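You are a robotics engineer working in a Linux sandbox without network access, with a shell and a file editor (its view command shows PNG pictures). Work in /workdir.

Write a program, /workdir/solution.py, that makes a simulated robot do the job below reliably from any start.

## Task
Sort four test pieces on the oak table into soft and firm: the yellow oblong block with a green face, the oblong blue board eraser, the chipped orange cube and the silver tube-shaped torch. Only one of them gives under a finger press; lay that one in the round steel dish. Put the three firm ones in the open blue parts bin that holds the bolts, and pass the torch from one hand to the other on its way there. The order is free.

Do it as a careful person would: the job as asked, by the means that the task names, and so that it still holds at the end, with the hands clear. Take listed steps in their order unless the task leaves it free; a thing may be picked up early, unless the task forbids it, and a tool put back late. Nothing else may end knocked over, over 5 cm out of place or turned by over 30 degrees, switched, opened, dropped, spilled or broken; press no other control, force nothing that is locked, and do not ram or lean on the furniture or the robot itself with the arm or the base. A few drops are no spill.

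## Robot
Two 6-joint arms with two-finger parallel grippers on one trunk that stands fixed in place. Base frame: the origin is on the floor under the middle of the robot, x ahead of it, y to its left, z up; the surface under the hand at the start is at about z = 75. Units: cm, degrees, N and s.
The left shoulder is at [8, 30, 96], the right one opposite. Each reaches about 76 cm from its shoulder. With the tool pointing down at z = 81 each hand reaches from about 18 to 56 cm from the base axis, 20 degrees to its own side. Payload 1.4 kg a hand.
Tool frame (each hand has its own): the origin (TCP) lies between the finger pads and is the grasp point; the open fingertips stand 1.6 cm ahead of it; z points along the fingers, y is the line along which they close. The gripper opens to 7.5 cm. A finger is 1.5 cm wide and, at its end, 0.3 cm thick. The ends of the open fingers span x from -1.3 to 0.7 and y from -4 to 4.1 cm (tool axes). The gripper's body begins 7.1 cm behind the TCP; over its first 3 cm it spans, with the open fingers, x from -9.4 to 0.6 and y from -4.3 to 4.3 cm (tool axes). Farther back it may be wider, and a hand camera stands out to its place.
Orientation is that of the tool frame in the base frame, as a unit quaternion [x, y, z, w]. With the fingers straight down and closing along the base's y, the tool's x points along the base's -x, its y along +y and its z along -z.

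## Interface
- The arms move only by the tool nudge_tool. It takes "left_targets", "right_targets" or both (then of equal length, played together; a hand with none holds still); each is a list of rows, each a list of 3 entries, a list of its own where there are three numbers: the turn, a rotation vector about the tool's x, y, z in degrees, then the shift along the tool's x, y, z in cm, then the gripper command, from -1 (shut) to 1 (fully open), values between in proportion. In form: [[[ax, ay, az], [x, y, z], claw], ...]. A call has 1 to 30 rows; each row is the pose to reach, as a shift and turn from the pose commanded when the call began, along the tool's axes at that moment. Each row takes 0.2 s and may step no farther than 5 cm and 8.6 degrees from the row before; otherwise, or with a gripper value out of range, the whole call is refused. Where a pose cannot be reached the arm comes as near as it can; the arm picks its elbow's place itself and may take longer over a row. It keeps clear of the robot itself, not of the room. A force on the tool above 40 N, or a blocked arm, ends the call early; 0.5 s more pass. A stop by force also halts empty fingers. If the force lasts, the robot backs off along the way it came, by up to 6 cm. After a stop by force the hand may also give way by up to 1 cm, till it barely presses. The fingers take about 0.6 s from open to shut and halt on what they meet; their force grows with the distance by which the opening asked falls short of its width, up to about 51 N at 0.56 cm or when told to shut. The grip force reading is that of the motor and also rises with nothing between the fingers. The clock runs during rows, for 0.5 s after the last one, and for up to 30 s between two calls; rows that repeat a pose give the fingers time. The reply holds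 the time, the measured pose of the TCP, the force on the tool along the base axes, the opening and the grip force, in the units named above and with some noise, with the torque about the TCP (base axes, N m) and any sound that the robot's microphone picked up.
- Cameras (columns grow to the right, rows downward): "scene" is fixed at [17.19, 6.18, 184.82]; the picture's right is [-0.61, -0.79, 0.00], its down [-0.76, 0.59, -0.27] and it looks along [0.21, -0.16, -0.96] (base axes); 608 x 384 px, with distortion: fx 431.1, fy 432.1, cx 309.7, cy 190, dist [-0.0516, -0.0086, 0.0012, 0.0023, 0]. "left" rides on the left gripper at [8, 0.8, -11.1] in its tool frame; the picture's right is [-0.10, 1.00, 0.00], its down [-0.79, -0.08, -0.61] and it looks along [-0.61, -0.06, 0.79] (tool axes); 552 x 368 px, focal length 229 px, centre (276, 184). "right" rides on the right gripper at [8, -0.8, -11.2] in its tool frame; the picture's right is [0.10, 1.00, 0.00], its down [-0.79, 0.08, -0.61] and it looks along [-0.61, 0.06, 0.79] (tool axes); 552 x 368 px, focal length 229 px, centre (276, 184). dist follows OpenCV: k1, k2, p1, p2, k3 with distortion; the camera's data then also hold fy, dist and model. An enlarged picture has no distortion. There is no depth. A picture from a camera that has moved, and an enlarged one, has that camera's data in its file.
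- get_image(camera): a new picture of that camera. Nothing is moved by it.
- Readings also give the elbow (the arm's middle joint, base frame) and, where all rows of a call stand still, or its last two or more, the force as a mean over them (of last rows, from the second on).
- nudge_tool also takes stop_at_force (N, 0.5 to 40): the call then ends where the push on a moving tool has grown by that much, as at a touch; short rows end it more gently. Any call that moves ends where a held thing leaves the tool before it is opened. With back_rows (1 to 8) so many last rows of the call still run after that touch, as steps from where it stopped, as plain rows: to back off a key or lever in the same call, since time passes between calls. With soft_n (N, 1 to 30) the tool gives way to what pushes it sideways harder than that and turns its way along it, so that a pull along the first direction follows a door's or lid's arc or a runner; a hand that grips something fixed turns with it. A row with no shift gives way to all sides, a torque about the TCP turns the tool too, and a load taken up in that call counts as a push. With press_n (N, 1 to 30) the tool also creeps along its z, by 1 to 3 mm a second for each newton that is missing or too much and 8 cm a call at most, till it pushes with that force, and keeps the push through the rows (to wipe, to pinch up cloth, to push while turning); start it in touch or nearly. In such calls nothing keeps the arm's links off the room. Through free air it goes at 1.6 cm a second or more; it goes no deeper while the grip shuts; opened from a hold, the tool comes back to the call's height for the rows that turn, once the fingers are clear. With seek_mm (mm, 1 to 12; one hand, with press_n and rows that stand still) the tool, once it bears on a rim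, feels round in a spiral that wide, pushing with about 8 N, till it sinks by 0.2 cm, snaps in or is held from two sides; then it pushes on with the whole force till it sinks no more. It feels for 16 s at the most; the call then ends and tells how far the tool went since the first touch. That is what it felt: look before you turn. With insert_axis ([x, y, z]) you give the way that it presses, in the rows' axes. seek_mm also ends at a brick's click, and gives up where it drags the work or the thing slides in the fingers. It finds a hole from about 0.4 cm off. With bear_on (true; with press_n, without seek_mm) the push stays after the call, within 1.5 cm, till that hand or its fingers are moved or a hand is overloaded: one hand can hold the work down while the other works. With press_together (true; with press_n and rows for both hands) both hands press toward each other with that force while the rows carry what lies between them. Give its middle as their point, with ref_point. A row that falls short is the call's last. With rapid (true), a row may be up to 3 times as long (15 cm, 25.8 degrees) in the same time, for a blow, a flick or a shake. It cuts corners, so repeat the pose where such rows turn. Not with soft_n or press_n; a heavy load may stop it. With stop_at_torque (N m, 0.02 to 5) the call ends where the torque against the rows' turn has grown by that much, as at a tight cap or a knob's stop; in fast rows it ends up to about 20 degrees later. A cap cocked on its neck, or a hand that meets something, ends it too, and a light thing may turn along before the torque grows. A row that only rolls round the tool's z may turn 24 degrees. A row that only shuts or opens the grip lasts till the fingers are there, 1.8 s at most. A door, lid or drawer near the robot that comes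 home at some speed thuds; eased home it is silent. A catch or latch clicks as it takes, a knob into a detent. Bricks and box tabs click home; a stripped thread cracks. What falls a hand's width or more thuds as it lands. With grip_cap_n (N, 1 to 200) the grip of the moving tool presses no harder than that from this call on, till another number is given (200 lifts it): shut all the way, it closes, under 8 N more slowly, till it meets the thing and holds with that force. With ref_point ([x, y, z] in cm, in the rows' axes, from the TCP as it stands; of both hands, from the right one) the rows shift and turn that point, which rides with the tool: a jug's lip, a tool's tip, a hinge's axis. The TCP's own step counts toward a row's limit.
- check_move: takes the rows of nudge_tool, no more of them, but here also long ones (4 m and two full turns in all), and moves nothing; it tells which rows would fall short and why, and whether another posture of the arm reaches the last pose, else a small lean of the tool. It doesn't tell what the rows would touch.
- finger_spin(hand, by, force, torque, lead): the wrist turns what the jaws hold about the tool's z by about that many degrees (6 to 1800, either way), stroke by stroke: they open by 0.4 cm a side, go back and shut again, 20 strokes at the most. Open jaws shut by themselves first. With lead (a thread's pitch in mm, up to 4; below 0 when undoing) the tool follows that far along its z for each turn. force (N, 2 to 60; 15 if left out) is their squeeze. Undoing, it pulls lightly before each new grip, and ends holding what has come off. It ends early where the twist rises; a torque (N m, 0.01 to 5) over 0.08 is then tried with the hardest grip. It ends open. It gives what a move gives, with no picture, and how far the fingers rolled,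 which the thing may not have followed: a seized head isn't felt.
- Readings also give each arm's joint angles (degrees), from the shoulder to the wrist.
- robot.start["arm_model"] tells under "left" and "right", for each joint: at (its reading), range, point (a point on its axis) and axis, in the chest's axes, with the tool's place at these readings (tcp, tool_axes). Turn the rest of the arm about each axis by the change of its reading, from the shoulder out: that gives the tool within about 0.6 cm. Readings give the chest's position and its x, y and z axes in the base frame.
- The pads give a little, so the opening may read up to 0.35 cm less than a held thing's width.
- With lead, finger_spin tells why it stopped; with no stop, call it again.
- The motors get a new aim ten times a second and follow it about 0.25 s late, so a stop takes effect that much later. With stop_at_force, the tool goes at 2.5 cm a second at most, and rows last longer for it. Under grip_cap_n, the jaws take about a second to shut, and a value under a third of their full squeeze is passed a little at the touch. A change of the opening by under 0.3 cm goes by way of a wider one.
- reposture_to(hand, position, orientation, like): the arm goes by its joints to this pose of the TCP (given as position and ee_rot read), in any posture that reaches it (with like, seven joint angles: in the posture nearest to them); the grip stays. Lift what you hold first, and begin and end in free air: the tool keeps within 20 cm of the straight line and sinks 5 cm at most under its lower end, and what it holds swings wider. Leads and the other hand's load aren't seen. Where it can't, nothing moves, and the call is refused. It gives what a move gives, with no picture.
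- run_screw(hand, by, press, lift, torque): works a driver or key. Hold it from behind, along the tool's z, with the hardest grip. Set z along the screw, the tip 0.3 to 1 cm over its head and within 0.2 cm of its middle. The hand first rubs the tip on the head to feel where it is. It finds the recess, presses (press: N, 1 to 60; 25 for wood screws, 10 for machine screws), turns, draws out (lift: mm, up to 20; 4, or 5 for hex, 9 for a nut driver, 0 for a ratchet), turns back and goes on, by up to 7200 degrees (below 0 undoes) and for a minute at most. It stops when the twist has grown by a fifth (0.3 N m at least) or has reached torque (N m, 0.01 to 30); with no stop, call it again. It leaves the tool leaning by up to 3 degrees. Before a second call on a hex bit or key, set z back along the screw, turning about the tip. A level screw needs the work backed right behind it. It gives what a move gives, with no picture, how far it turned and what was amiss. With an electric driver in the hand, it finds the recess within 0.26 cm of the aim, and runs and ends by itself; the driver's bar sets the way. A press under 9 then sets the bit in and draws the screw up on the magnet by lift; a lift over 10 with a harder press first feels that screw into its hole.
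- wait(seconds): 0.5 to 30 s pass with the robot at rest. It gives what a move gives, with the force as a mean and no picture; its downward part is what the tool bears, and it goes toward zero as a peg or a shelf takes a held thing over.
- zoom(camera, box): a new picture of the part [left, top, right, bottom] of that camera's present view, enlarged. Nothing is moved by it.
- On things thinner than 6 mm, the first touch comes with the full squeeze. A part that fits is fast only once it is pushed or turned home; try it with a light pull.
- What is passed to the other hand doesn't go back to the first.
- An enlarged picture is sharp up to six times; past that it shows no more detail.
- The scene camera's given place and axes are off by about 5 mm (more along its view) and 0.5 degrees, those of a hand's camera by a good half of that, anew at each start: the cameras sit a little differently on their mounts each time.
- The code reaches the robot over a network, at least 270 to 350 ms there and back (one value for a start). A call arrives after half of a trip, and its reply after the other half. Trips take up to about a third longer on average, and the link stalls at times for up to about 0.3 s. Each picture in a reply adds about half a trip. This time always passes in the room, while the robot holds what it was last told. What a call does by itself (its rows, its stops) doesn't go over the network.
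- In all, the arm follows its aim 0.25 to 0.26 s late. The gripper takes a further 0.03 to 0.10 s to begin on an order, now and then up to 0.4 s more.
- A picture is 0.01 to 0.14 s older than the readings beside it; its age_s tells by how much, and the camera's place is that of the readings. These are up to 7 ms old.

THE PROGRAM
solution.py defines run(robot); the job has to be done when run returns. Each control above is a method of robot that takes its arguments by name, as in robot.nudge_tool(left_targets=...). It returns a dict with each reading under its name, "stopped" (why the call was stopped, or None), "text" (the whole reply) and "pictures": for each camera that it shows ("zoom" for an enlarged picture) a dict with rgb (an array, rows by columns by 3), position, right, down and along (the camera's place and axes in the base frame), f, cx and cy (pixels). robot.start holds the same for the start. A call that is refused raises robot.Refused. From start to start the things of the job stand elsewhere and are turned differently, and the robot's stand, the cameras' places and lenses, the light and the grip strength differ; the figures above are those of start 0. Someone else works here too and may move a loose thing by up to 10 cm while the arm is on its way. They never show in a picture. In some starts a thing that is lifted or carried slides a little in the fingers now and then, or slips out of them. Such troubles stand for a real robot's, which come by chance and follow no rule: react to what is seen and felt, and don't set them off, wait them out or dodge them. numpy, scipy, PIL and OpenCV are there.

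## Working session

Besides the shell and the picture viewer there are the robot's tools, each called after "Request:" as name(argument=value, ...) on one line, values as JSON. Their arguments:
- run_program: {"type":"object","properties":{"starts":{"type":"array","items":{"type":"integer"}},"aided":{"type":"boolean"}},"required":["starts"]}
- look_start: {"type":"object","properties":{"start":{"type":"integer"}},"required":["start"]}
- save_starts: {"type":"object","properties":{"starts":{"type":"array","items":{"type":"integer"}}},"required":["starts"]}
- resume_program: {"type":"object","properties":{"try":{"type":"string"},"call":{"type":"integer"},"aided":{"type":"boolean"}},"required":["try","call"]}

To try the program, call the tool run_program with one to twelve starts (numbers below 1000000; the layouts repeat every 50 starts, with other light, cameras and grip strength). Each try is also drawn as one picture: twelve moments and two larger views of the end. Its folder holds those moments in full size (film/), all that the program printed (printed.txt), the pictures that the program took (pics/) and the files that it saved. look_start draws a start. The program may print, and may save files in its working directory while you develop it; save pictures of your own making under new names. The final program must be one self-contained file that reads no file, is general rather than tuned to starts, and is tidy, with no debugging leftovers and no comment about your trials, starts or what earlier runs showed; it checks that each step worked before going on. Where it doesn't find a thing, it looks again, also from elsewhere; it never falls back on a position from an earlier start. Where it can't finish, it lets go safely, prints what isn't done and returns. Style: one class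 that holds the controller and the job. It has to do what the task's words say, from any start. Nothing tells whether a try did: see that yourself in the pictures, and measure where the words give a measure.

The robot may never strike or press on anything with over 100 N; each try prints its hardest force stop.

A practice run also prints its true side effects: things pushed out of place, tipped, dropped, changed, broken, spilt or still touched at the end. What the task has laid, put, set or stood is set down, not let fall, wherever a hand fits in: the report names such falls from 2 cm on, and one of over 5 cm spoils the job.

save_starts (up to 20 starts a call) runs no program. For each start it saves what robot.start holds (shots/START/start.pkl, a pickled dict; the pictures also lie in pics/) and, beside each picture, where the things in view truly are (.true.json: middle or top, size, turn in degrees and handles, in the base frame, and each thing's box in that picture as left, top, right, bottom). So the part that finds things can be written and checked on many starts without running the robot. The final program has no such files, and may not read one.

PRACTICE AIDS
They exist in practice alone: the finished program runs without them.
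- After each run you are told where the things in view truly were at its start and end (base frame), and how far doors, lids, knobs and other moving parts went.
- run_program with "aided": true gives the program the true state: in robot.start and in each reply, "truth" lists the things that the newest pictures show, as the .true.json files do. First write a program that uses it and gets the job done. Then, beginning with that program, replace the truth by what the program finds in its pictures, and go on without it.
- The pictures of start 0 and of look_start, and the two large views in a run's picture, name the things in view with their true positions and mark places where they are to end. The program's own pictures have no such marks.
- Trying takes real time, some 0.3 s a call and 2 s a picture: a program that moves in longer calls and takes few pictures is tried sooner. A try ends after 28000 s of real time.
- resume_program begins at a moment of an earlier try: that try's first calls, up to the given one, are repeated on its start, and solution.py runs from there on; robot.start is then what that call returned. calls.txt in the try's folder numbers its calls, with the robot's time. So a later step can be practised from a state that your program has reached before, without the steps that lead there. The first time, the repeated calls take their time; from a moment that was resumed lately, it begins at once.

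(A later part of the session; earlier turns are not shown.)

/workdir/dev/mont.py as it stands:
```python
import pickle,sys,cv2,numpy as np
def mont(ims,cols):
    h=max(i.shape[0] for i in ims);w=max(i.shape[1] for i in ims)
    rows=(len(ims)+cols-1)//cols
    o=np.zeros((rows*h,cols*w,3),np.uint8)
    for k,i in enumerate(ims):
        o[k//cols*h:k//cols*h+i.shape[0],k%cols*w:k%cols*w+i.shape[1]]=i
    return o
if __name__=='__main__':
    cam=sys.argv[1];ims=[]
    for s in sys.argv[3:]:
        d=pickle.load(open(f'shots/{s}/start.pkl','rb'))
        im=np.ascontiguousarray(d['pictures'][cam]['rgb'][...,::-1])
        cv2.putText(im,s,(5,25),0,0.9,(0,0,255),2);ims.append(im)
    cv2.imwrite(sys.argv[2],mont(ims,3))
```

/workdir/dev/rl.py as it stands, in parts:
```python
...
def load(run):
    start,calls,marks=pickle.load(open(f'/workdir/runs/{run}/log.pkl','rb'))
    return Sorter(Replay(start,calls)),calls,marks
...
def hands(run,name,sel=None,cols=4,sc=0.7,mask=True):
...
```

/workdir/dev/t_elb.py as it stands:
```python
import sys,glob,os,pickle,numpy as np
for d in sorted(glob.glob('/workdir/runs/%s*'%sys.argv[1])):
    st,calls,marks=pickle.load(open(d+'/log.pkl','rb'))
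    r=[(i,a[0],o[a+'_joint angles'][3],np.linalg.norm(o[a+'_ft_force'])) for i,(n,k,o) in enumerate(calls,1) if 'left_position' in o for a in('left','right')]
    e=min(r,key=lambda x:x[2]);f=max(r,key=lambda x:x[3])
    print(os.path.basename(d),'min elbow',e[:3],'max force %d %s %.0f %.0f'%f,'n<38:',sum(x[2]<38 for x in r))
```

Request:
run_program(starts=[54,55,58,61,62,66,67,68], aided=true)

```text
start 54: the program ran to its end; ended at 432 s after 215 calls; force stops 0; side effects: none; picture: runs/014_start54/film.png
truly, at the start (base frame, cm): sponge middle [33.9, -16.8, 76.6]; parts dish top [52.0, -23.7, 76.4], turned -81.0 degrees; torch middle [43.2, 22.4, 77.2], turned 85.0 degrees; blue parts bin top [50.0, -2.0, 75.2], turned -90.0 degrees; board eraser middle [27.5, 14.6, 76.5], turned 109.0 degrees; chipped orange cube middle [21.7, -14.8, 76.5], turned -121.0 degrees; bolt middle [45.4, -2.0, 76.2], turned -90.0 degrees; bolt middle [48.6, -2.0, 76.2], turned -90.0 degrees; blue parts bin middle [50.0, -2.0, 79.5], turned -90.0 degrees; bolt middle [51.8, -2.0, 76.2], turned -90.0 degrees; steel parts dish middle [52.0, -23.7, 77.1], turned -81.0 degrees; bolt middle [55.0, -2.0, 76.2], turned -90.0 degrees; hex key middle [49.5, 34.0, 75.2], turned -86.0 degrees
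truly, at the end (base frame, cm): sponge middle [52.6, -23.3, 78.0]; parts dish top [52.0, -23.7, 76.4], turned -81.0 degrees; torch middle [50.4, 2.5, 77.1], turned 0.0 degrees; blue parts bin top [50.1, -1.8, 75.2], turned -89.0 degrees; board eraser middle [51.4, -4.1, 77.8], turned 177.0 degrees; chipped orange cube middle [43.0, -2.9, 76.8], turned -180.0 degrees; turntable power switch middle [30.2, -55.0, 82.3], turned to 0.0 degrees (shut 0.0, open 60.0); turntable mode switch middle [30.2, -60.5, 82.3], turned to 0.0 degrees (shut 0.0, open 60.0); turntable speed switch middle [30.2, -66.0, 82.3], turned to 0.0 degrees (shut 0.0, open 60.0); turntable reset button middle [30.2, -71.5, 81.7], slid to -0.0 (shut 0.0, open 0.3); turntable start button middle [30.2, -77.0, 81.7], slid to -0.0 (shut 0.0, open 0.3); turntable disc middle [44.5, -66.0, 82.2], turned to 0.0 degrees (shut 0.0, open 360.0); blue practice cube middle [49.3, 48.5, 76.8], turned -90.0 degrees; green practice cube middle [49.3, 44.7, 76.8], turned -88.0 degrees; cube tray middle [51.2, 48.5, 75.8], turned -90.0 degrees; black practice cube middle [53.1, 48.5, 76.8], turned -89.0 degrees
truly, parts that move: turntable power switch turns from 0 (shut) to 60 (open) degrees: 0 at the start, 0 to 0 on the way, 0 at the end; turntable mode switch turns from 0 (shut) to 60 (open) degrees: 0 at the start, 0 to 0 on the way, 0 at the end; turntable disc turns from 0 (shut) to 360 (open) degrees: 0 at the start, 0 to 0 on the way, 0 at the end; laptop enter key slides from 0 (shut) to 1 (open) mm: -0 at the start, -0 to -0 on the way, -0 at the end; turntable speed switch turns from 0 (shut) to 60 (open) degrees: 0 at the start, 0 to 0 on the way, 0 at the end; turntable reset button slides from 0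 (shut) to 3 (open) mm: -0 at the start, -0 to -0 on the way, -0 at the end; turntable start button slides from 0 (shut) to 3 (open) mm: -0 at the start, -0 to -0 on the way, -0 at the end
Trying again: the cube is not where it was.
Trying again: the torch has slipped out of the left hand.
All four pieces are sorted.

start 55: the program ran to its end; ended at 370 s after 197 calls; force stops 0; side effects: none; picture: runs/014_start55/film.png
truly, at the start (base frame, cm): sponge middle [35.6, -9.8, 76.6]; parts dish top [53.1, -23.6, 76.4], turned -93.0 degrees; torch middle [48.3, 28.4, 77.2], turned -104.0 degrees; blue parts bin top [60.0, 8.0, 75.2], turned -90.0 degrees; board eraser middle [33.6, 9.5, 76.5], turned -117.0 degrees; chipped orange cube middle [53.8, -3.4, 76.5], turned -120.0 degrees; bolt middle [55.4, 8.0, 76.2], turned -90.0 degrees; bolt middle [58.6, 8.0, 76.2], turned -90.0 degrees; steel parts dish middle [53.1, -23.6, 77.1], turned -93.0 degrees; blue parts bin middle [60.0, 8.0, 79.5], turned -90.0 degrees; bolt middle [61.8, 8.0, 76.2], turned -90.0 degrees; turntable power switch middle [40.2, -45.0, 82.3], turned to 0.0 degrees (shut 0.0, open 60.0)
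truly, at the end (base frame, cm): sponge middle [53.5, -23.6, 78.0]; parts dish top [53.1, -23.6, 76.4], turned -93.0 degrees; torch middle [61.2, 12.5, 76.9], turned -5.0 degrees; blue parts bin top [60.1, 8.1, 75.2], turned -90.0 degrees; board eraser middle [61.5, 6.8, 77.9], turned -6.0 degrees; chipped orange cube middle [53.5, 7.8, 76.8], turned -174.0 degrees; turntable speed switch middle [40.2, -56.0, 82.3], turned to 0.0 degrees (shut 0.0, open 60.0); turntable mode switch middle [40.2, -50.5, 82.3], turned to 0.0 degrees (shut 0.0, open 60.0); turntable reset button middle [40.2, -61.5, 81.7], slid to -0.0 (shut 0.0, open 0.3); turntable power switch middle [40.2, -45.0, 82.3], turned to 0.0 degrees (shut 0.0, open 60.0); turntable start button middle [40.2, -67.0, 81.7], slid to -0.0 (shut 0.0, open 0.3); turntable disc middle [54.5, -56.0, 82.2], turned to 0.0 degrees (shut 0.0, open 360.0)
truly, parts that move: turntable power switch turns from 0 (shut) to 60 (open) degrees: 0 at the start, 0 to 0 on the way, 0 at the end; turntable speed switch turns from 0 (shut) to 60 (open) degrees: 0 at the start, 0 to 0 on the way, 0 at the end; turntable mode switch turns from 0 (shut) to 60 (open) degrees: 0 at the start, 0 to 0 on the way, 0 at the end; turntable reset button slides from 0 (shut) to 3 (open) mm: -0 at the start, -0 to -0 on the way, -0 at the end; turntable start button slides from 0 (shut) to 3 (open) mm: -0 at the start, -0 to -0 on the way, -0 at the end; turntable disc turns from 0 (shut) to 360 (open) degrees: 0 at the start, 0 to 0 on the way, 0 at the end; top pedestal drawer slides from 0 (shut) to 455 (open) mm: 0 at the start, 0 to 0 on the way, 0 at the end
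All four pieces are sorted.

start 58: the program ran to its end; ended at 382 s after 194 calls; force stops 0; side effects: none; picture: runs/014_start58/film.png
truly, at the start (base frame, cm): sponge middle [32.7, -5.8, 76.6]; parts dish top [52.9, -16.3, 76.4], turned -81.0 degrees; torch middle [47.1, 25.4, 77.2], turned 98.0 degrees; blue parts bin top [50.0, 8.0, 75.2], turned -90.0 degrees; board eraser middle [23.9, 15.9, 76.5], turned 85.0 degrees; chipped orange cube middle [41.3, -9.9, 76.5], turned -92.0 degrees; bolt middle [45.4, 8.0, 76.2], turned -90.0 degrees; bolt middle [48.6, 8.0, 76.2], turned -90.0 degrees; blue parts bin middle [50.0, 8.0, 79.5], turned -90.0 degrees; bolt middle [51.8, 8.0, 76.2], turned -90.0 degrees; bolt middle [55.0, 8.0, 76.2], turned -90.0 degrees; steel parts dish middle [52.9, -16.3, 77.1], turned -81.0 degrees; turntable power switch middle [30.2, -45.0, 82.3], turned to 0.0 degrees (shut 0.0, open 60.0); hex key middle [49.5, 44.0, 75.2], turned -86.0 degrees; turntable mode switch middle [30.2, -50.5, 82.3], turned to 0.0 degrees (shut 0.0, open 60.0)
truly, at the end (base frame, cm): sponge middle [52.6, -16.2, 78.0]; parts dish top [52.9, -16.3, 76.4], turned -81.0 degrees; torch middle [50.4, 12.2, 76.9], turned -1.0 degrees; blue parts bin top [50.0, 8.1, 75.2], turned -90.0 degrees; board eraser middle [50.7, 6.7, 77.9], turned 179.0 degrees; chipped orange cube middle [43.3, 6.7, 76.8], turned -90.0 degrees; turntable speed switch middle [30.2, -56.0, 82.3], turned to 0.0 degrees (shut 0.0, open 60.0); turntable mode switch middle [30.2, -50.5, 82.3], turned to 0.0 degrees (shut 0.0, open 60.0); turntable power switch middle [30.2, -45.0, 82.3], turned to 0.0 degrees (shut 0.0, open 60.0); turntable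 reset button middle [30.2, -61.5, 81.7], slid to -0.0 (shut 0.0, open 0.3); turntable start button middle [30.2, -67.0, 81.7], slid to -0.0 (shut 0.0, open 0.3); turntable disc middle [44.5, -56.0, 82.2], turned to 0.0 degrees (shut 0.0, open 360.0); green practice cube middle [49.3, 54.7, 76.8], turned -88.0 degrees; blue practice cube middle [49.3, 58.5, 76.8], turned -90.0 degrees; hex key middle [49.5, 44.0, 75.2], turned -86.0 degrees; red practice cube middle [49.3, 62.3, 76.8], turned -92.0 degrees
truly, parts that move: turntable power switch turns from 0 (shut) to 60 (open) degrees: 0 at the start, 0 to 0 on the way, 0 at the end; turntable mode switch turns from 0 (shut) to 60 (open) degrees: 0 at the start, 0 to 0 on the way, 0 at the end; turntable speed switch turns from 0 (shut) to 60 (open) degrees: 0 at the start, 0 to 0 on the way, 0 at the end; turntable reset button slides from 0 (shut) to 3 (open) mm: -0 at the start, -0 to -0 on the way, -0 at the end; turntable start button slides from 0 (shut) to 3 (open) mm: -0 at the start, -0 to -0 on the way, -0 at the end; turntable disc turns from 0 (shut) to 360 (open) degrees: 0 at the start, 0 to 0 on the way, 0 at the end; laptop enter key slides from 0 (shut) to 1 (open) mm: -0 at the start, -0 to -0 on the way, -0 at the end
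All four pieces are sorted.

start 61: the program ran to its end; ended at 635 s after 326 calls; force stops 1, the hardest at 40 N; side effects: none; picture: runs/014_start61/film.png
truly, at the start (base frame, cm): sponge middle [32.5, -30.5, 76.6]; parts dish top [39.3, -15.6, 76.4], turned -158.0 degrees; torch middle [35.0, 31.5, 77.2], turned -66.0 degrees; blue parts bin top [50.0, 3.0, 75.2], turned -90.0 degrees; board eraser middle [25.1, 10.4, 76.5], turned 28.0 degrees; chipped orange cube middle [22.0, -0.9, 76.5], turned 68.0 degrees; steel parts dish middle [39.3, -15.6, 77.1], turned -158.0 degrees; turntable power switch middle [30.2, -50.0, 82.3], turned to 0.0 degrees (shut 0.0, open 60.0); turntable mode switch middle [30.2, -55.5, 82.3], turned to 0.0 degrees (shut 0.0, open 60.0); turntable disc middle [44.5, -61.0, 82.2], turned to 0.0 degrees (shut 0.0, open 360.0); turntable speed switch middle [30.2, -61.0, 82.3], turned to 0.0 degrees (shut 0.0, open 60.0); bolt middle [45.4, 3.0, 76.2], turned -90.0 degrees; blue parts bin middle [50.0, 3.0, 79.5], turned -90.0 degrees; bolt middle [48.6, 3.0, 76.2], turned -90.0 degrees; bolt middle [51.8, 3.0, 76.2], turned -90.0 degrees; bolt middle [55.0, 3.0, 76.2], turned -90.0 degrees
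truly, at the end (base frame, cm): sponge middle [39.3, -15.8, 78.0]; parts dish top [39.3, -15.6, 76.4], turned -158.0 degrees; torch middle [49.6, 8.2, 77.0], turned -5.0 degrees; blue parts bin top [50.0, 3.4, 75.2], turned -90.0 degrees; board eraser middle [50.7, 1.1, 77.9], turned 177.0 degrees; chipped orange cube middle [42.8, 1.6, 76.8], turned 102.0 degrees; turntable mode switch middle [30.2, -55.5, 82.3], turned to 0.0 degrees (shut 0.0, open 60.0); turntable power switch middle [30.2, -50.0, 82.3], turned to 0.0 degrees (shut 0.0, open 60.0); turntable speed switch middle [30.2, -61.0, 82.3], turned to 0.0 degrees (shut 0.0, open 60.0); turntable start button middle [30.2, -72.0, 81.7], slid to -0.0 (shut 0.0, open 0.3); turntable disc middle [44.5, -61.0, 82.2], turned to 0.0 degrees (shut 0.0, open 360.0); green practice cube middle [49.3, 49.7, 76.8], turned -88.0 degrees; blue practice cube middle [49.3, 53.5, 76.8], turned -90.0 degrees; red practice cube middle [49.3, 57.3, 76.8], turned -92.0 degrees; cube tray middle [51.2, 53.5, 75.8], turned -90.0 degrees; hex key middle [49.5, 39.0, 75.2], turned -86.0 degrees
truly, parts that move: turntable power switch turns from 0 (shut) to 60 (open) degrees: 0 at the start, 0 to 0 on the way, 0 at the end; turntable mode switch turns from 0 (shut) to 60 (open) degrees: 0 at the start, 0 to 0 on the way, 0 at the end; turntable disc turns from 0 (shut) to 360 (open) degrees: 0 at the start, 0 to 0 on the way, 0 at the end; turntable speed switch turns from 0 (shut) to 60 (open) degrees: 0 at the start, 0 to 0 on the way, 0 at the end; turntable start button slides from 0 (shut) to 3 (open) mm: -0 at the start, -0 to -0 on the way, -0 at the end
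Trying again: stopped in row 3 (right hand): the force on the tool passed its limit at 40 N (the readings are from after the stop); the commanded pose is now the measured one.
All four pieces are sorted.

start 62: the program ran to its end; ended at 413 s after 215 calls; force stops 0; side effects: none; picture: runs/014_start62/film.png
truly, at the start (base frame, cm): sponge middle [41.4, -14.9, 76.6]; parts dish top [58.3, -16.5, 76.4], turned -74.0 degrees; torch middle [46.5, 29.1, 77.2], turned -42.0 degrees; blue parts bin top [60.0, 3.0, 75.2], turned -90.0 degrees; board eraser middle [36.6, 4.3, 76.5], turned -71.0 degrees; chipped orange cube middle [33.1, -5.7, 76.5], turned 177.0 degrees; turntable power switch middle [40.2, -50.0, 82.3], turned to 0.0 degrees (shut 0.0, open 60.0); turntable mode switch middle [40.2, -55.5, 82.3], turned to 0.0 degrees (shut 0.0, open 60.0); turntable speed switch middle [40.2, -61.0, 82.3], turned to 0.0 degrees (shut 0.0, open 60.0); turntable reset button middle [40.2, -66.5, 81.7], slid to -0.0 (shut 0.0, open 0.3); turntable start button middle [40.2, -72.0, 81.7], slid to -0.0 (shut 0.0, open 0.3); turntable disc middle [54.5, -61.0, 82.2], turned to 0.0 degrees (shut 0.0, open 360.0); bolt middle [55.4, 3.0, 76.2], turned -90.0 degrees; bolt middle [58.6, 3.0, 76.2], turned -90.0 degrees; blue parts bin middle [60.0, 3.0, 79.5], turned -90.0 degrees; bolt middle [61.8, 3.0, 76.2], turned -90.0 degrees
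truly, at the end (base frame, cm): sponge middle [58.2, -16.6, 78.0]; parts dish top [58.3, -16.5, 76.4], turned -74.0 degrees; torch middle [60.7, 7.5, 77.0], turned -4.0 degrees; blue parts bin top [60.0, 3.0, 75.2], turned -90.0 degrees; board eraser middle [61.6, 2.4, 78.2], turned -1.0 degrees; chipped orange cube middle [52.2, 2.0, 76.8], turned -93.0 degrees; turntable mode switch middle [40.2, -55.5, 82.3], turned to 0.0 degrees (shut 0.0, open 60.0); turntable power switch middle [40.2, -50.0, 82.3], turned to 0.0 degrees (shut 0.0, open 60.0); turntable speed switch middle [40.2, -61.0, 82.3], turned to 0.0 degrees (shut 0.0, open 60.0); turntable reset button middle [40.2, -66.5, 81.7], slid to -0.0 (shut 0.0, open 0.3); turntable start button middle [40.2, -72.0, 81.7], slid to -0.0 (shut 0.0, open 0.3); turntable disc middle [54.5, -61.0, 82.2], turned to 0.0 degrees (shut 0.0, open 360.0)
truly, parts that move: turntable power switch turns from 0 (shut) to 60 (open) degrees: 0 at the start, 0 to 0 on the way, 0 at the end; turntable mode switch turns from 0 (shut) to 60 (open) degrees: 0 at the start, 0 to 0 on the way, 0 at the end; turntable speed switch turns from 0 (shut) to 60 (open) degrees: 0 at the start, 0 to 0 on the way, 0 at the end; turntable reset button slides from 0 (shut) to 3 (open) mm: -0 at the start, -0 to -0 on the way, -0 at the end; turntable start button slides from 0 (shut) to 3 (open) mm: -0 at the start, -0 to -0 on the way, -0 at the end; turntable disc turns from 0 (shut) to 360 (open) degrees: 0 at the start, 0 to 0 on the way, 0 at the end; laptop enter key slides from 0 (shut) to 1 (open) mm: -0 at the start, -0 to -0 on the way, -0 at the end; top pedestal drawer slides from 0 (shut) to 455 (open) mm: 0 at the start, 0 to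 0 on the way, 0 at the end
All four pieces are sorted.

start 66: the program ran to its end; ended at 395 s after 204 calls; force stops 0; side effects: none; picture: runs/014_start66/film.png
truly, at the start (base frame, cm): sponge middle [35.6, -30.0, 76.6]; parts dish top [57.3, -24.8, 76.4], turned 83.0 degrees; torch middle [52.2, 24.0, 77.2], turned -101.0 degrees; blue parts bin top [60.0, -2.0, 75.2], turned -90.0 degrees; board eraser middle [40.9, 7.0, 76.5], turned 19.0 degrees; chipped orange cube middle [40.6, -12.2, 76.5], turned 127.0 degrees; hex key middle [59.5, 34.0, 75.2], turned -86.0 degrees; steel parts dish middle [57.3, -24.8, 77.1], turned 83.0 degrees; bolt middle [55.4, -2.0, 76.2], turned -90.0 degrees; green practice cube middle [59.3, 44.7, 76.8], turned -88.0 degrees; bolt middle [58.6, -2.0, 76.2], turned -90.0 degrees; blue parts bin middle [60.0, -2.0, 79.5], turned -90.0 degrees; blue practice cube middle [59.3, 48.5, 76.8], turned -90.0 degrees; bolt middle [61.8, -2.0, 76.2], turned -90.0 degrees; red practice cube middle [59.3, 52.3, 76.8], turned -92.0 degrees
truly, at the end (base frame, cm): sponge middle [57.5, -24.7, 78.0]; parts dish top [57.3, -24.8, 76.4], turned 83.0 degrees; torch middle [60.3, 3.2, 76.9], turned -5.0 degrees; blue parts bin top [60.2, -1.6, 75.2], turned -90.0 degrees; board eraser middle [61.4, -3.2, 78.2], turned 5.0 degrees; chipped orange cube middle [53.6, -3.1, 76.8], turned -176.0 degrees; turntable power switch middle [40.2, -55.0, 82.3], turned to 0.0 degrees (shut 0.0, open 60.0); turntable mode switch middle [40.2, -60.5, 82.3], turned to 0.0 degrees (shut 0.0, open 60.0); turntable speed switch middle [40.2, -66.0, 82.3], turned to 0.0 degrees (shut 0.0, open 60.0); turntable reset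 button middle [40.2, -71.5, 81.7], slid to -0.0 (shut 0.0, open 0.3); turntable start button middle [40.2, -77.0, 81.7], slid to -0.0 (shut 0.0, open 0.3); turntable disc middle [54.5, -66.0, 82.2], turned to 0.0 degrees (shut 0.0, open 360.0)
truly, parts that move: turntable power switch turns from 0 (shut) to 60 (open) degrees: 0 at the start, 0 to 0 on the way, 0 at the end; turntable mode switch turns from 0 (shut) to 60 (open) degrees: 0 at the start, 0 to 0 on the way, 0 at the end; turntable speed switch turns from 0 (shut) to 60 (open) degrees: 0 at the start, 0 to 0 on the way, 0 at the end; turntable reset button slides from 0 (shut) to 3 (open) mm: -0 at the start, -0 to -0 on the way, -0 at the end; turntable start button slides from 0 (shut) to 3 (open) mm: -0 at the start, -0 to -0 on the way, -0 at the end; turntable disc turns from 0 (shut) to 360 (open) degrees: 0 at the start, 0 to 0 on the way, 0 at the end; yellow box stop release knob turns from 0 (shut) to 40 (open) degrees: -0 at the start, -0 to -0 on the way, -0 at the end; yellow box stop button slides from 0 (shut) to 5 (open) mm: -0 at the start, -0 to -0 on the way, -0 at the end
All four pieces are sorted.

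start 67: the program ran to its end; ended at 382 s after 197 calls; force stops 0; side effects: none; picture: runs/014_start67/film.png
truly, at the start (base frame, cm): sponge middle [29.6, -22.7, 76.6]; parts dish top [57.0, -20.8, 76.4], turned -121.0 degrees; torch middle [42.8, 21.9, 77.2], turned -36.0 degrees; blue parts bin top [55.0, 3.0, 75.2], turned -90.0 degrees; board eraser middle [37.2, 5.1, 76.5], turned -88.0 degrees; chipped orange cube middle [38.0, -13.2, 76.5], turned 115.0 degrees; hex key middle [54.5, 39.0, 75.2], turned -86.0 degrees; bolt middle [50.4, 3.0, 76.2], turned -90.0 degrees; green practice cube middle [54.3, 49.7, 76.8], turned -88.0 degrees; bolt middle [53.6, 3.0, 76.2], turned -90.0 degrees; blue practice cube middle [54.3, 53.5, 76.8], turned -90.0 degrees; blue parts bin middle [55.0, 3.0, 79.5], turned -90.0 degrees; steel parts dish middle [57.0, -20.8, 77.1], turned -121.0 degrees; cube tray middle [56.2, 53.5, 75.8], turned -90.0 degrees; bolt middle [56.8, 3.0, 76.2], turned -90.0 degrees; red practice cube middle [54.3, 57.3, 76.8], turned -92.0 degrees
truly, at the end (base frame, cm): sponge middle [57.7, -21.0, 78.0]; parts dish top [57.0, -20.8, 76.4], turned -121.0 degrees; torch middle [56.2, 7.5, 77.0], turned -8.0 degrees; blue parts bin top [55.0, 3.1, 75.2], turned -90.0 degrees; board eraser middle [57.6, 1.7, 78.1], turned 0.0 degrees; chipped orange cube middle [48.5, 1.6, 76.8], turned 179.0 degrees; turntable mode switch middle [35.2, -55.5, 82.3], turned to 0.0 degrees (shut 0.0, open 60.0); turntable speed switch middle [35.2, -61.0, 82.3], turned to 0.0 degrees (shut 0.0, open 60.0); turntable power switch middle [35.2, -50.0, 82.3], turned to 0.0 degrees (shut 0.0, open 60.0); turntable reset button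 middle [35.2, -66.5, 81.7], slid to -0.0 (shut 0.0, open 0.3); turntable start button middle [35.2, -72.0, 81.7], slid to -0.0 (shut 0.0, open 0.3); turntable disc middle [49.5, -61.0, 82.2], turned to 0.0 degrees (shut 0.0, open 360.0); blue practice cube middle [54.3, 53.5, 76.8], turned -90.0 degrees; green practice cube middle [54.3, 49.7, 76.8], turned -88.0 degrees; red practice cube middle [54.3, 57.3, 76.8], turned -92.0 degrees; cube tray middle [56.2, 53.5, 75.8], turned -90.0 degrees
truly, parts that move: turntable mode switch turns from 0 (shut) to 60 (open) degrees: 0 at the start, 0 to 0 on the way, 0 at the end; turntable speed switch turns from 0 (shut) to 60 (open) degrees: 0 at the start, 0 to 0 on the way, 0 at the end; turntable power switch turns from 0 (shut) to 60 (open) degrees: 0 at the start, 0 to 0 on the way, 0 at the end; turntable reset button slides from 0 (shut) to 3 (open) mm: -0 at the start, -0 to -0 on the way, -0 at the end; turntable start button slides from 0 (shut) to 3 (open) mm: -0 at the start, -0 to -0 on the way, -0 at the end; turntable disc turns from 0 (shut) to 360 (open) degrees: 0 at the start, 0 to 0 on the way, 0 at the end; laptop enter key slides from 0 (shut) to 1 (open) mm: -0 at the start, -0 to -0 on the way, -0 at the end; laptop lid turns from 0 (shut) to 113 (open) degrees: 113.1 at the start, 113.1 to 113.1 on the way, 113.1 at the end
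All four pieces are sorted.

start 68: the program ran to its end; ended at 383 s after 200 calls; force stops 0; side effects: none; picture: runs/014_start68/film.png
truly, at the start (base frame, cm): sponge middle [47.6, -13.3, 76.6]; parts dish top [64.5, -20.4, 76.4], turned -147.0 degrees; torch middle [45.7, 30.0, 77.2], turned 82.0 degrees; blue parts bin top [60.0, 3.0, 75.2], turned -90.0 degrees; board eraser middle [39.4, 12.8, 76.5], turned 28.0 degrees; chipped orange cube middle [39.0, -0.2, 76.5], turned 9.0 degrees; turntable power switch middle [40.2, -50.0, 82.3], turned to 0.0 degrees (shut 0.0, open 60.0); turntable mode switch middle [40.2, -55.5, 82.3], turned to 0.0 degrees (shut 0.0, open 60.0); turntable speed switch middle [40.2, -61.0, 82.3], turned to 0.0 degrees (shut 0.0, open 60.0); turntable reset button middle [40.2, -66.5, 81.7], slid to -0.0 (shut 0.0, open 0.3); turntable start button middle [40.2, -72.0, 81.7], slid to -0.0 (shut 0.0, open 0.3); turntable disc middle [54.5, -61.0, 82.2], turned to 0.0 degrees (shut 0.0, open 360.0); bolt middle [55.4, 3.0, 76.2], turned -90.0 degrees; bolt middle [58.6, 3.0, 76.2], turned -90.0 degrees; blue parts bin middle [60.0, 3.0, 79.5], turned -90.0 degrees; bolt middle [61.8, 3.0, 76.2], turned -90.0 degrees
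truly, at the end (base frame, cm): sponge middle [65.1, -20.6, 78.0]; parts dish top [64.5, -20.4, 76.4], turned -147.0 degrees; torch middle [60.3, 7.2, 76.8], turned -3.0 degrees; blue parts bin top [60.0, 3.0, 75.2], turned -90.0 degrees; board eraser middle [62.3, 1.5, 77.9], turned -10.0 degrees; chipped orange cube middle [53.5, 2.1, 76.8], turned 0.0 degrees; turntable mode switch middle [40.2, -55.5, 82.3], turned to 0.0 degrees (shut 0.0, open 60.0); turntable power switch middle [40.2, -50.0, 82.3], turned to 0.0 degrees (shut 0.0, open 60.0); turntable speed switch middle [40.2, -61.0, 82.3], turned to 0.0 degrees (shut 0.0, open 60.0); turntable reset button middle [40.2, -66.5, 81.7], slid to -0.0 (shut 0.0, open 0.3); turntable start button middle [40.2, -72.0, 81.7], slid to -0.0 (shut 0.0, open 0.3); turntable disc middle [54.5, -61.0, 82.2], turned to 0.0 degrees (shut 0.0, open 360.0)
truly, parts that move: turntable power switch turns from 0 (shut) to 60 (open) degrees: 0 at the start, 0 to 0 on the way, 0 at the end; turntable mode switch turns from 0 (shut) to 60 (open) degrees: 0 at the start, 0 to 0 on the way, 0 at the end; turntable speed switch turns from 0 (shut) to 60 (open) degrees: 0 at the start, 0 to 0 on the way, 0 at the end; turntable reset button slides from 0 (shut) to 3 (open) mm: -0 at the start, -0 to -0 on the way, -0 at the end; turntable start button slides from 0 (shut) to 3 (open) mm: -0 at the start, -0 to -0 on the way, -0 at the end; turntable disc turns from 0 (shut) to 360 (open) degrees: 0 at the start, 0 to 0 on the way, 0 at the end; laptop lid turns from 0 (shut) to 113 (open) degrees: 113.1 at the start, 113.1 to 113.1 on the way, 113.1 at the end; laptop enter key slides from 0 (shut) to 1 (open) mm: -0 at the start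, -0 to -0 on the way, -0 at the end
All four pieces are sorted.
```

```bash
cd /workdir; grep -n "pick\|lay \|hand_over\|PRINT\|plan_" runs/014_start61/log.txt | cut -c1-120; python dev/t_elb.py 014
```

```text
13:  7    8.9  plan_carry sponge 0.5 right [0.  0.  0.8] [ 0.17  0.   -0.98]
14:  7    8.9  pick right sponge [0.  0.  0.8]
33: 22   43.1  lay right .
61: 47   86.5  plan_carry sponge 0.5 right [0.  0.  0.8] [ 0.17  0.   -0.98]
62: 47   86.5  pick right sponge [0.  0.  0.8]
81: 63  120.6  lay right .
109: 87  160.9  plan_carry sponge 0.5 right [0.  0.  0.8] [ 0.17  0.   -0.98]
110: 87  160.9  pick right sponge [0.  0.  0.8]
129:107  200.4  lay right .
156:131  240.4  plan_carry sponge 0.5 right [0.  0.  0.8] [ 0.17  0.   -0.98]
157:131  240.4  pick right sponge [0.  0.  0.8]
176:148  277.5  lay right dish
199:167  312.7  PRINT Trying again: stopped in row 3 (right hand): the force on the tool passed its limit at 40 N (the r
210:176  324.9  plan_carry cube 1.9 left [0.  0.  0.7] [-0.17  0.   -0.98]
211:176  324.9  pick left cube [0.  0.  0.7]
230:193  361.0  lay left bin
259:216  398.5  plan_relay torch 7.9 left [-3.5  0.   0.2] [-0.17  0.   -0.98]
260:216  398.5  pick left torch [-3.5  0.   0.2]
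279:233  435.4  hand_over left
302:257  495.6  lay right bin
332:282  540.3  plan_carry eraser 5.0 left [-3.4  0.   0.7] [ 0.17  0.   -0.98]
333:282  540.3  pick left eraser [-3.4  0.   0.7]
352:298  577.3  lay left bin
386:326  632.6  PRINT All four pieces are sorted.
014_start54 min elbow (195, 'l', 53.9) max force 153 r 99 10 n<38: 0
014_start55 min elbow (64, 'r', 36.9) max force 70 r 43 15 n<38: 2
014_start58 min elbow (136, 'r', 50.4) max force 24 r 76 9 n<38: 0
014_start61 min elbow (210, 'l', 47.3) max force 262 r 54 15 n<38: 0
014_start62 min elbow (87, 'l', 55.0) max force 137 r 60 15 n<38: 0
014_start66 min elbow (183, 'l', 43.8) max force 182 l 44 16 n<38: 0
014_start67 min elbow (41, 'r', 47.7) max force 184 l 59 9 n<38: 0
014_start68 min elbow (125, 'r', 45.7) max force 131 r 51 18 n<38: 0
```

```bash
cd /workdir; dev/L 014_start61 12 30; dev/L 014_start61 138 170
```

```text
 13 27.6 look r [0.81 1.02 -0.15 0.42 0.07 -1.03] [105 110] [3, 3]
 13 27.6 fit sponge [0. 0. 0. 0. 0. 1.3] [0.91]
 14 30.0 settle r [33.5 -29.31 81.2] miss [0.1 0.1 0.1 -0. -0.3 -0.7] lag [-0.2 0. -0.3] n 1 Fz 1.9
 15 32.3 glide r [33.5 -29.31 77.4] miss [0.2 0. 0. -0. -0.2 -0.5] lag [-0.2 0. -0.3] n 1 Fz 1.5
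 15 32.3 settle r [33.5 -29.31 77.4] miss [0.2 0. 0. -0. -0.2 -0.5] lag [-0.2 0. -0.3] n 0 Fz 1.5
 16 34.4 squeeze r 4 5.97 2.9 [33.65 -29.32 77.34] [32.4, -30.4, 76.6] 
 17 37.2 squeeze r 14 3.92 6.9 [33.69 -29.36 77.38] [32.5, -30.4, 76.6] 
 18 39.0 squeeze r 4 3.13 11.4 [33.65 -29.35 77.42] [32.5, -30.4, 76.7] 
 19 41.6 INHAND r [0.49 -0.23 1.2] [0.28 0. 0.79] 2.44
 19 41.6 glide r [33.5 -29.31 81.9] miss [-0.3 -0. -0.5 -0.1 0.8 0.] lag [-0.2 0. -0.3] n 1 Fz -2.0 [32.0, -30.4, 80.1] 
 19 41.6 settle r [33.5 -29.31 81.9] miss [-0.3 -0. -0.5 -0.1 0.8 0.] lag [-0.2 0. -0.3] n 0 Fz -2.0 [32.0, -30.4, 80.1] 
 21 43.1 look r [0.79 1.1 -0.16 0.31 0.02 -1.16] [117 119] [3, 3]
 22 43.1 fit sponge [0.27 0. -1.48 0. -0.6 0.] [0.87, 0.81]
 22 43.1 lay right .
 23 50.0 travel r [33.89 0. 84.9] miss [-0.1 0.1 0.3 0.5 -0.2 0.4] lag [-0.2 0. -0.3] n 1 Fz 1.3 [32.7, -1.2, 84.0] 
 25 51.4 look r [0.96 0.51 -0.34 -0.12 0.05 -1.27] [114 119] [3, 3]
 26 51.4 fit sponge [-0.09 0. 0.29 0. -0.8 -0.] [0.92, 0.0]
 28 56.3 settle r [33.89 0. 84.9] miss [0.1 -0. -0.1 0. 0. 0.] lag [0. 0.2 -0.3] n 2 Fz 0.0 [32.7, -0.8, 83.7] 
 29 57.9 glide r [33.89 0. 83.4] miss [0.2 0.3 0.4 0.2 -0.1 -0.1] lag [0. 0.2 -0.3] n 1 Fz 1.9 [32.9, -0.5, 82.7] 
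138 260.7 look r [1.02 0.46 -0.4 -0.14 -0.08 -1.29] [103 111] [6, 6]
138 260.7 fit sponge [0. -0.06 0. 0. 0. 1.3] [0.92]
138 260.7 settle r [33.94 0.18 81.2] miss [-0. -0.1 0.1 0.1 0.2 -1.3] lag [-0.1 0. -0.4] n 0 Fz 0.4
139 263.9 glide r [33.94 0.18 77.4] miss [0.1 0.2 0.2 0.2 -0.2 -0.4] lag [-0.1 0. -0.4] n 1 Fz 2.1
140 265.4 settle r [33.94 0.18 77.4] miss [-0. 0.1 -0.1 0. 0.1 -0.4] lag [-0.2 -0.1 -0.6] n 1 Fz 1.8
141 267.5 squeeze r 4 5.97 1.9 [33.9 0.17 77.23] [32.8, -0.6, 76.6] 
142 269.5 squeeze r 14 4.41 7.3 [33.92 0.15 77.22] [32.8, -0.6, 76.6] 
143 271.3 squeeze r 4 3.42 11.3 [33.92 0.15 77.24] [32.8, -0.6, 76.6] 
144 274.0 INHAND r [0.36 0.01 1.08] [0.09 0. 0.63] 2.58
144 274.0 glide r [33.94 0.18 81.9] miss [-0.4 -0.4 -1.3 -1.2 1.1 -0.] lag [-0.2 -0.1 -0.6] n 1 Fz -2.2 [32.4, -1.0, 79.5] 
145 276.1 settle r [33.94 0.18 81.9] miss [-0. -0.2 -0.3 -0.4 0.2 0.] lag [0.1 0.2 0.4] n 1 Fz -1.4 [32.7, -0.7, 80.5] 
147 277.5 look r [0.99 0.51 -0.48 -0.21 0.03 -1.16] [101 108] [6, 6]
148 277.5 fit sponge [0.22 -0. -1.23 0. -0.6 0.] [0.91, 0.0]
148 277.5 lay right dish
149 283.3 travel r [39.99 -14.8 85.87] miss [-0. 0.2 0.8 0.3 -0.5 0.2] lag [0.1 0.2 0.4] n 1 Fz 1.3 [38.7, -15.3, 85.9] 
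151 284.6 look r [0.73 0.78 -0.33 -0.14 0.13 -1.08] [112 118] [6, 6]
152 284.6 fit sponge [-0.01 0. 0.06 0. 0. -0.] [0.87, 0.0]
152 284.6 fit dish [-0.19 0. 0.06 0. 0. 0.] [0.77]
153 288.0 settle r [39.99 -14.8 85.87] miss [-0.2 0.2 0.2 0.2 -0.2 0.3] lag [0.1 0. -0.2] n 1 Fz 0.3 [38.8, -15.5, 85.2] 
154 289.8 glide r [39.99 -14.8 84.37] miss [0.1 0.2 0.4 0.4 -0.5 0.3] lag [0.1 0. -0.2] n 1 Fz 1.6 [39.1, -15.5, 83.9] 
156 291.2 look r [0.71 0.86 -0.25 -0.28 0.21 -1.04] [113 117] [6, 6]
157 291.2 fit sponge [0. 0. 0. 0. -0. 0.] [0.86, 0.0]
157 291.2 fit dish [-0.13 0. -0.06 0. 0. 0.] [0.74]
157 291.2 settle r [39.99 -14.8 84.37] miss [0.1 0.3 0.5 0.2 -0.4 0.3] lag [0.1 0. -0.2] n 0 Fz 2.3 [39.1, -15.5, 83.9] 
158 294.7 glide r [39.99 -14.8 82.87] miss [0.2 0.1 0.4 0.1 -0.5 0.2] lag [0.1 0. -0.2] n 1 Fz 0.9 [39.2, -15.7, 82.3] 
159 296.6 glide r [39.99 -14.8 81.47] miss [0.1 0.1 -0.1 -0. -0.3 -0.1] lag [-0. -0.1 -0.5] n 1 Fz 0.7 [39.1, -15.7, 80.4] 
160 298.6 glide r [39.99 -14.8 80.47] miss [0.1 0. 0.1 0.1 -0.2 -0.2] lag [-0. -0.2 -0.4] n 1 Fz 1.9 [39.1, -15.8, 79.6] 
161 300.5 glide r [39.99 -14.8 79.57] miss [0.1 -0.1 -0. 0.1 -0.1 0.1] lag [-0.1 -0.2 -0.4] n 1 Fz 1.8 [39.1, -15.9, 78.6] 
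162 302.5 glide r [39.99 -14.8 78.77] miss [0. -0.1 0.2 0. -0. 0.2] lag [-0.1 -0.1 -0.4] n 1 Fz 1.9 [39.1, -15.9, 78.1] 
163 304.4 glide r [39.99 -14.8 77.97] miss [0. 0.1 0.6 0.1 -0.2 0.1] lag [-0.2 -0.1 -0.4] n 1 Fz 4.4 [39.1, -15.9, 78.0] 
164 306.3 INHAND r [0.11 -0.22 0.23] [0.08 -0. 1.82] 4.15
164 306.3 glide r [39.99 -14.8 77.17] miss [0.1 0. 1.1 0.2 -0.2 -0.] lag [-0.2 -0.1 -0.4] n 1 Fz 8.2 [39.2, -15.8, 78.0] 
165 308.2 glide r [39.99 -14.8 76.37] miss [0.2 0.1 1.7 0.4 -0.5 -0.] lag [-0.3 -0.2 -0.4] n 1 Fz 11.7 [39.3, -15.8, 78.0] 
165 308.2 lower r [39.99 -14.8 79.87] miss [0.2 0.1 -1.8 0.4 -0.5 -0.] lag [-0.3 -0.2 -0.4] n 8 Fz 11.7 [39.3, -15.8, 78.0] 
166 311.3 open_to r 7.5 7.51 0.2 [40.21 -14.72 78.53] [39.3, -15.8, 78.0] 
167 312.7 STOPPED stopped in row 3 (right hand): the force on the tool passed its limit at 40 N (the readings are from after the stop); the commanded pose is now the meas
167 312.7 PRINT Trying again: stopped in row 3 (right hand): the force on the tool passed its limit at 40 N (the readings are from after the stop); the commanded pose is 
167 312.7 recover
```

```bash
cd /workdir; python - <<'E'
import sys;sys.path.insert(0,'dev')
from rl import *
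S,calls,marks=load('014_start61')
print([m['call'] for m in marks])
for i in range(163,170):
    n,k,o=calls[i-1]
    kk={a:(len(b),np.round(b[-1][0],1),np.round(b[-1][1],1)) if 'targets' in a else b for a,b in k.items()}
    print(i,n,kk)
    if 'right_position' in o:print('    ',o['time_s'],o['right_position'],o['right_joint angles'],o['right_ft_force'],o['right_gripper_width'])
sel=[m['call'] for m in marks if m['piece'] and m['piece'].name=='sponge']
hands('014_start61','h',[sel[0],sel[3],sel[-3],sel[-1]],sc=0.6)
E
```

```text
[6, 6, 10, 13, 21, 25, 31, 50, 54, 62, 66, 71, 90, 94, 106, 110, 115, 134, 138, 147, 151, 156, 179, 183, 192, 196, 201, 219, 223, 232, 238, 242, 244, 256, 260, 265, 286, 290, 297, 302, 306, 312]
163 nudge_tool {'right_targets': (5, array([0. , 0. , 0.1]), array([0.1, 0. , 0.8]))}
     304.4 [39.31, -15.58, 78.81] [23.7, 32.6, 0.0, 107.6, 30.0, 88.6, -7.5] [-0.2, -0.1, 4.4] 3.97
164 nudge_tool {'right_targets': (5, array([-0. ,  0.1,  0. ]), array([ 0.2, -0. ,  0.8]))}
     306.3 [39.41, -15.64, 78.5] [23.5, 33.1, 0.0, 107.7, 29.3, 88.5, -7.5] [-6.4, -2.1, 8.2] 4.15
165 nudge_tool {'right_targets': (5, array([ 0. ,  0.2, -0. ]), array([0.2, 0. , 0.8]))}
     308.2 [39.52, -15.6, 78.28] [23.4, 33.4, 0.0, 107.8, 28.6, 88.5, -7.5] [-3.8, -1.1, 11.7] 4.38
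166 nudge_tool {'right_targets': (5, array([ 0., -0., -0.]), array([0., 0., 0.]))}
     311.3 [39.5, -15.58, 78.78] [23.5, 32.7, 0.0, 107.5, 29.7, 88.5, -7.5] [0.4, -0.1, -0.2] 7.51
167 nudge_tool {'right_targets': (13, array([ 0.3, -1.3, -0.3]), array([ -2.5,   0.1, -12.8]))}
     312.7 [39.49, -15.49, 78.09] [23.6, 33.8, 0.0, 107.6, 28.6, 88.6, -7.5] [-0.5, -0.5, 1.6] 7.51
168 wait {'seconds': 2}
     315.7 [39.49, -15.49, 78.09] [23.6, 33.8, 0.0, 107.6, 28.6, 88.6, -7.5] [0.2, 1.0, 0.0] 7.51
169 reposture_to {'hand': 'right', 'position': [39.49, -15.490000000000006, 79.59], 'like': [23.6, 33.8, 0.0, 107.6, 28.6, 88.6, -7.5], 'orientation': [-0.26904385772350475, 0.9591563552298925, 0.024003912956743905, 0.08401369534860369]}
     316.8 [39.02, -15.67, 78.91] [23.7, 32.7, 0.0, 107.2, 31.3, 88.6, -7.5] [2.1, 0.4, -1.8] 7.51
```

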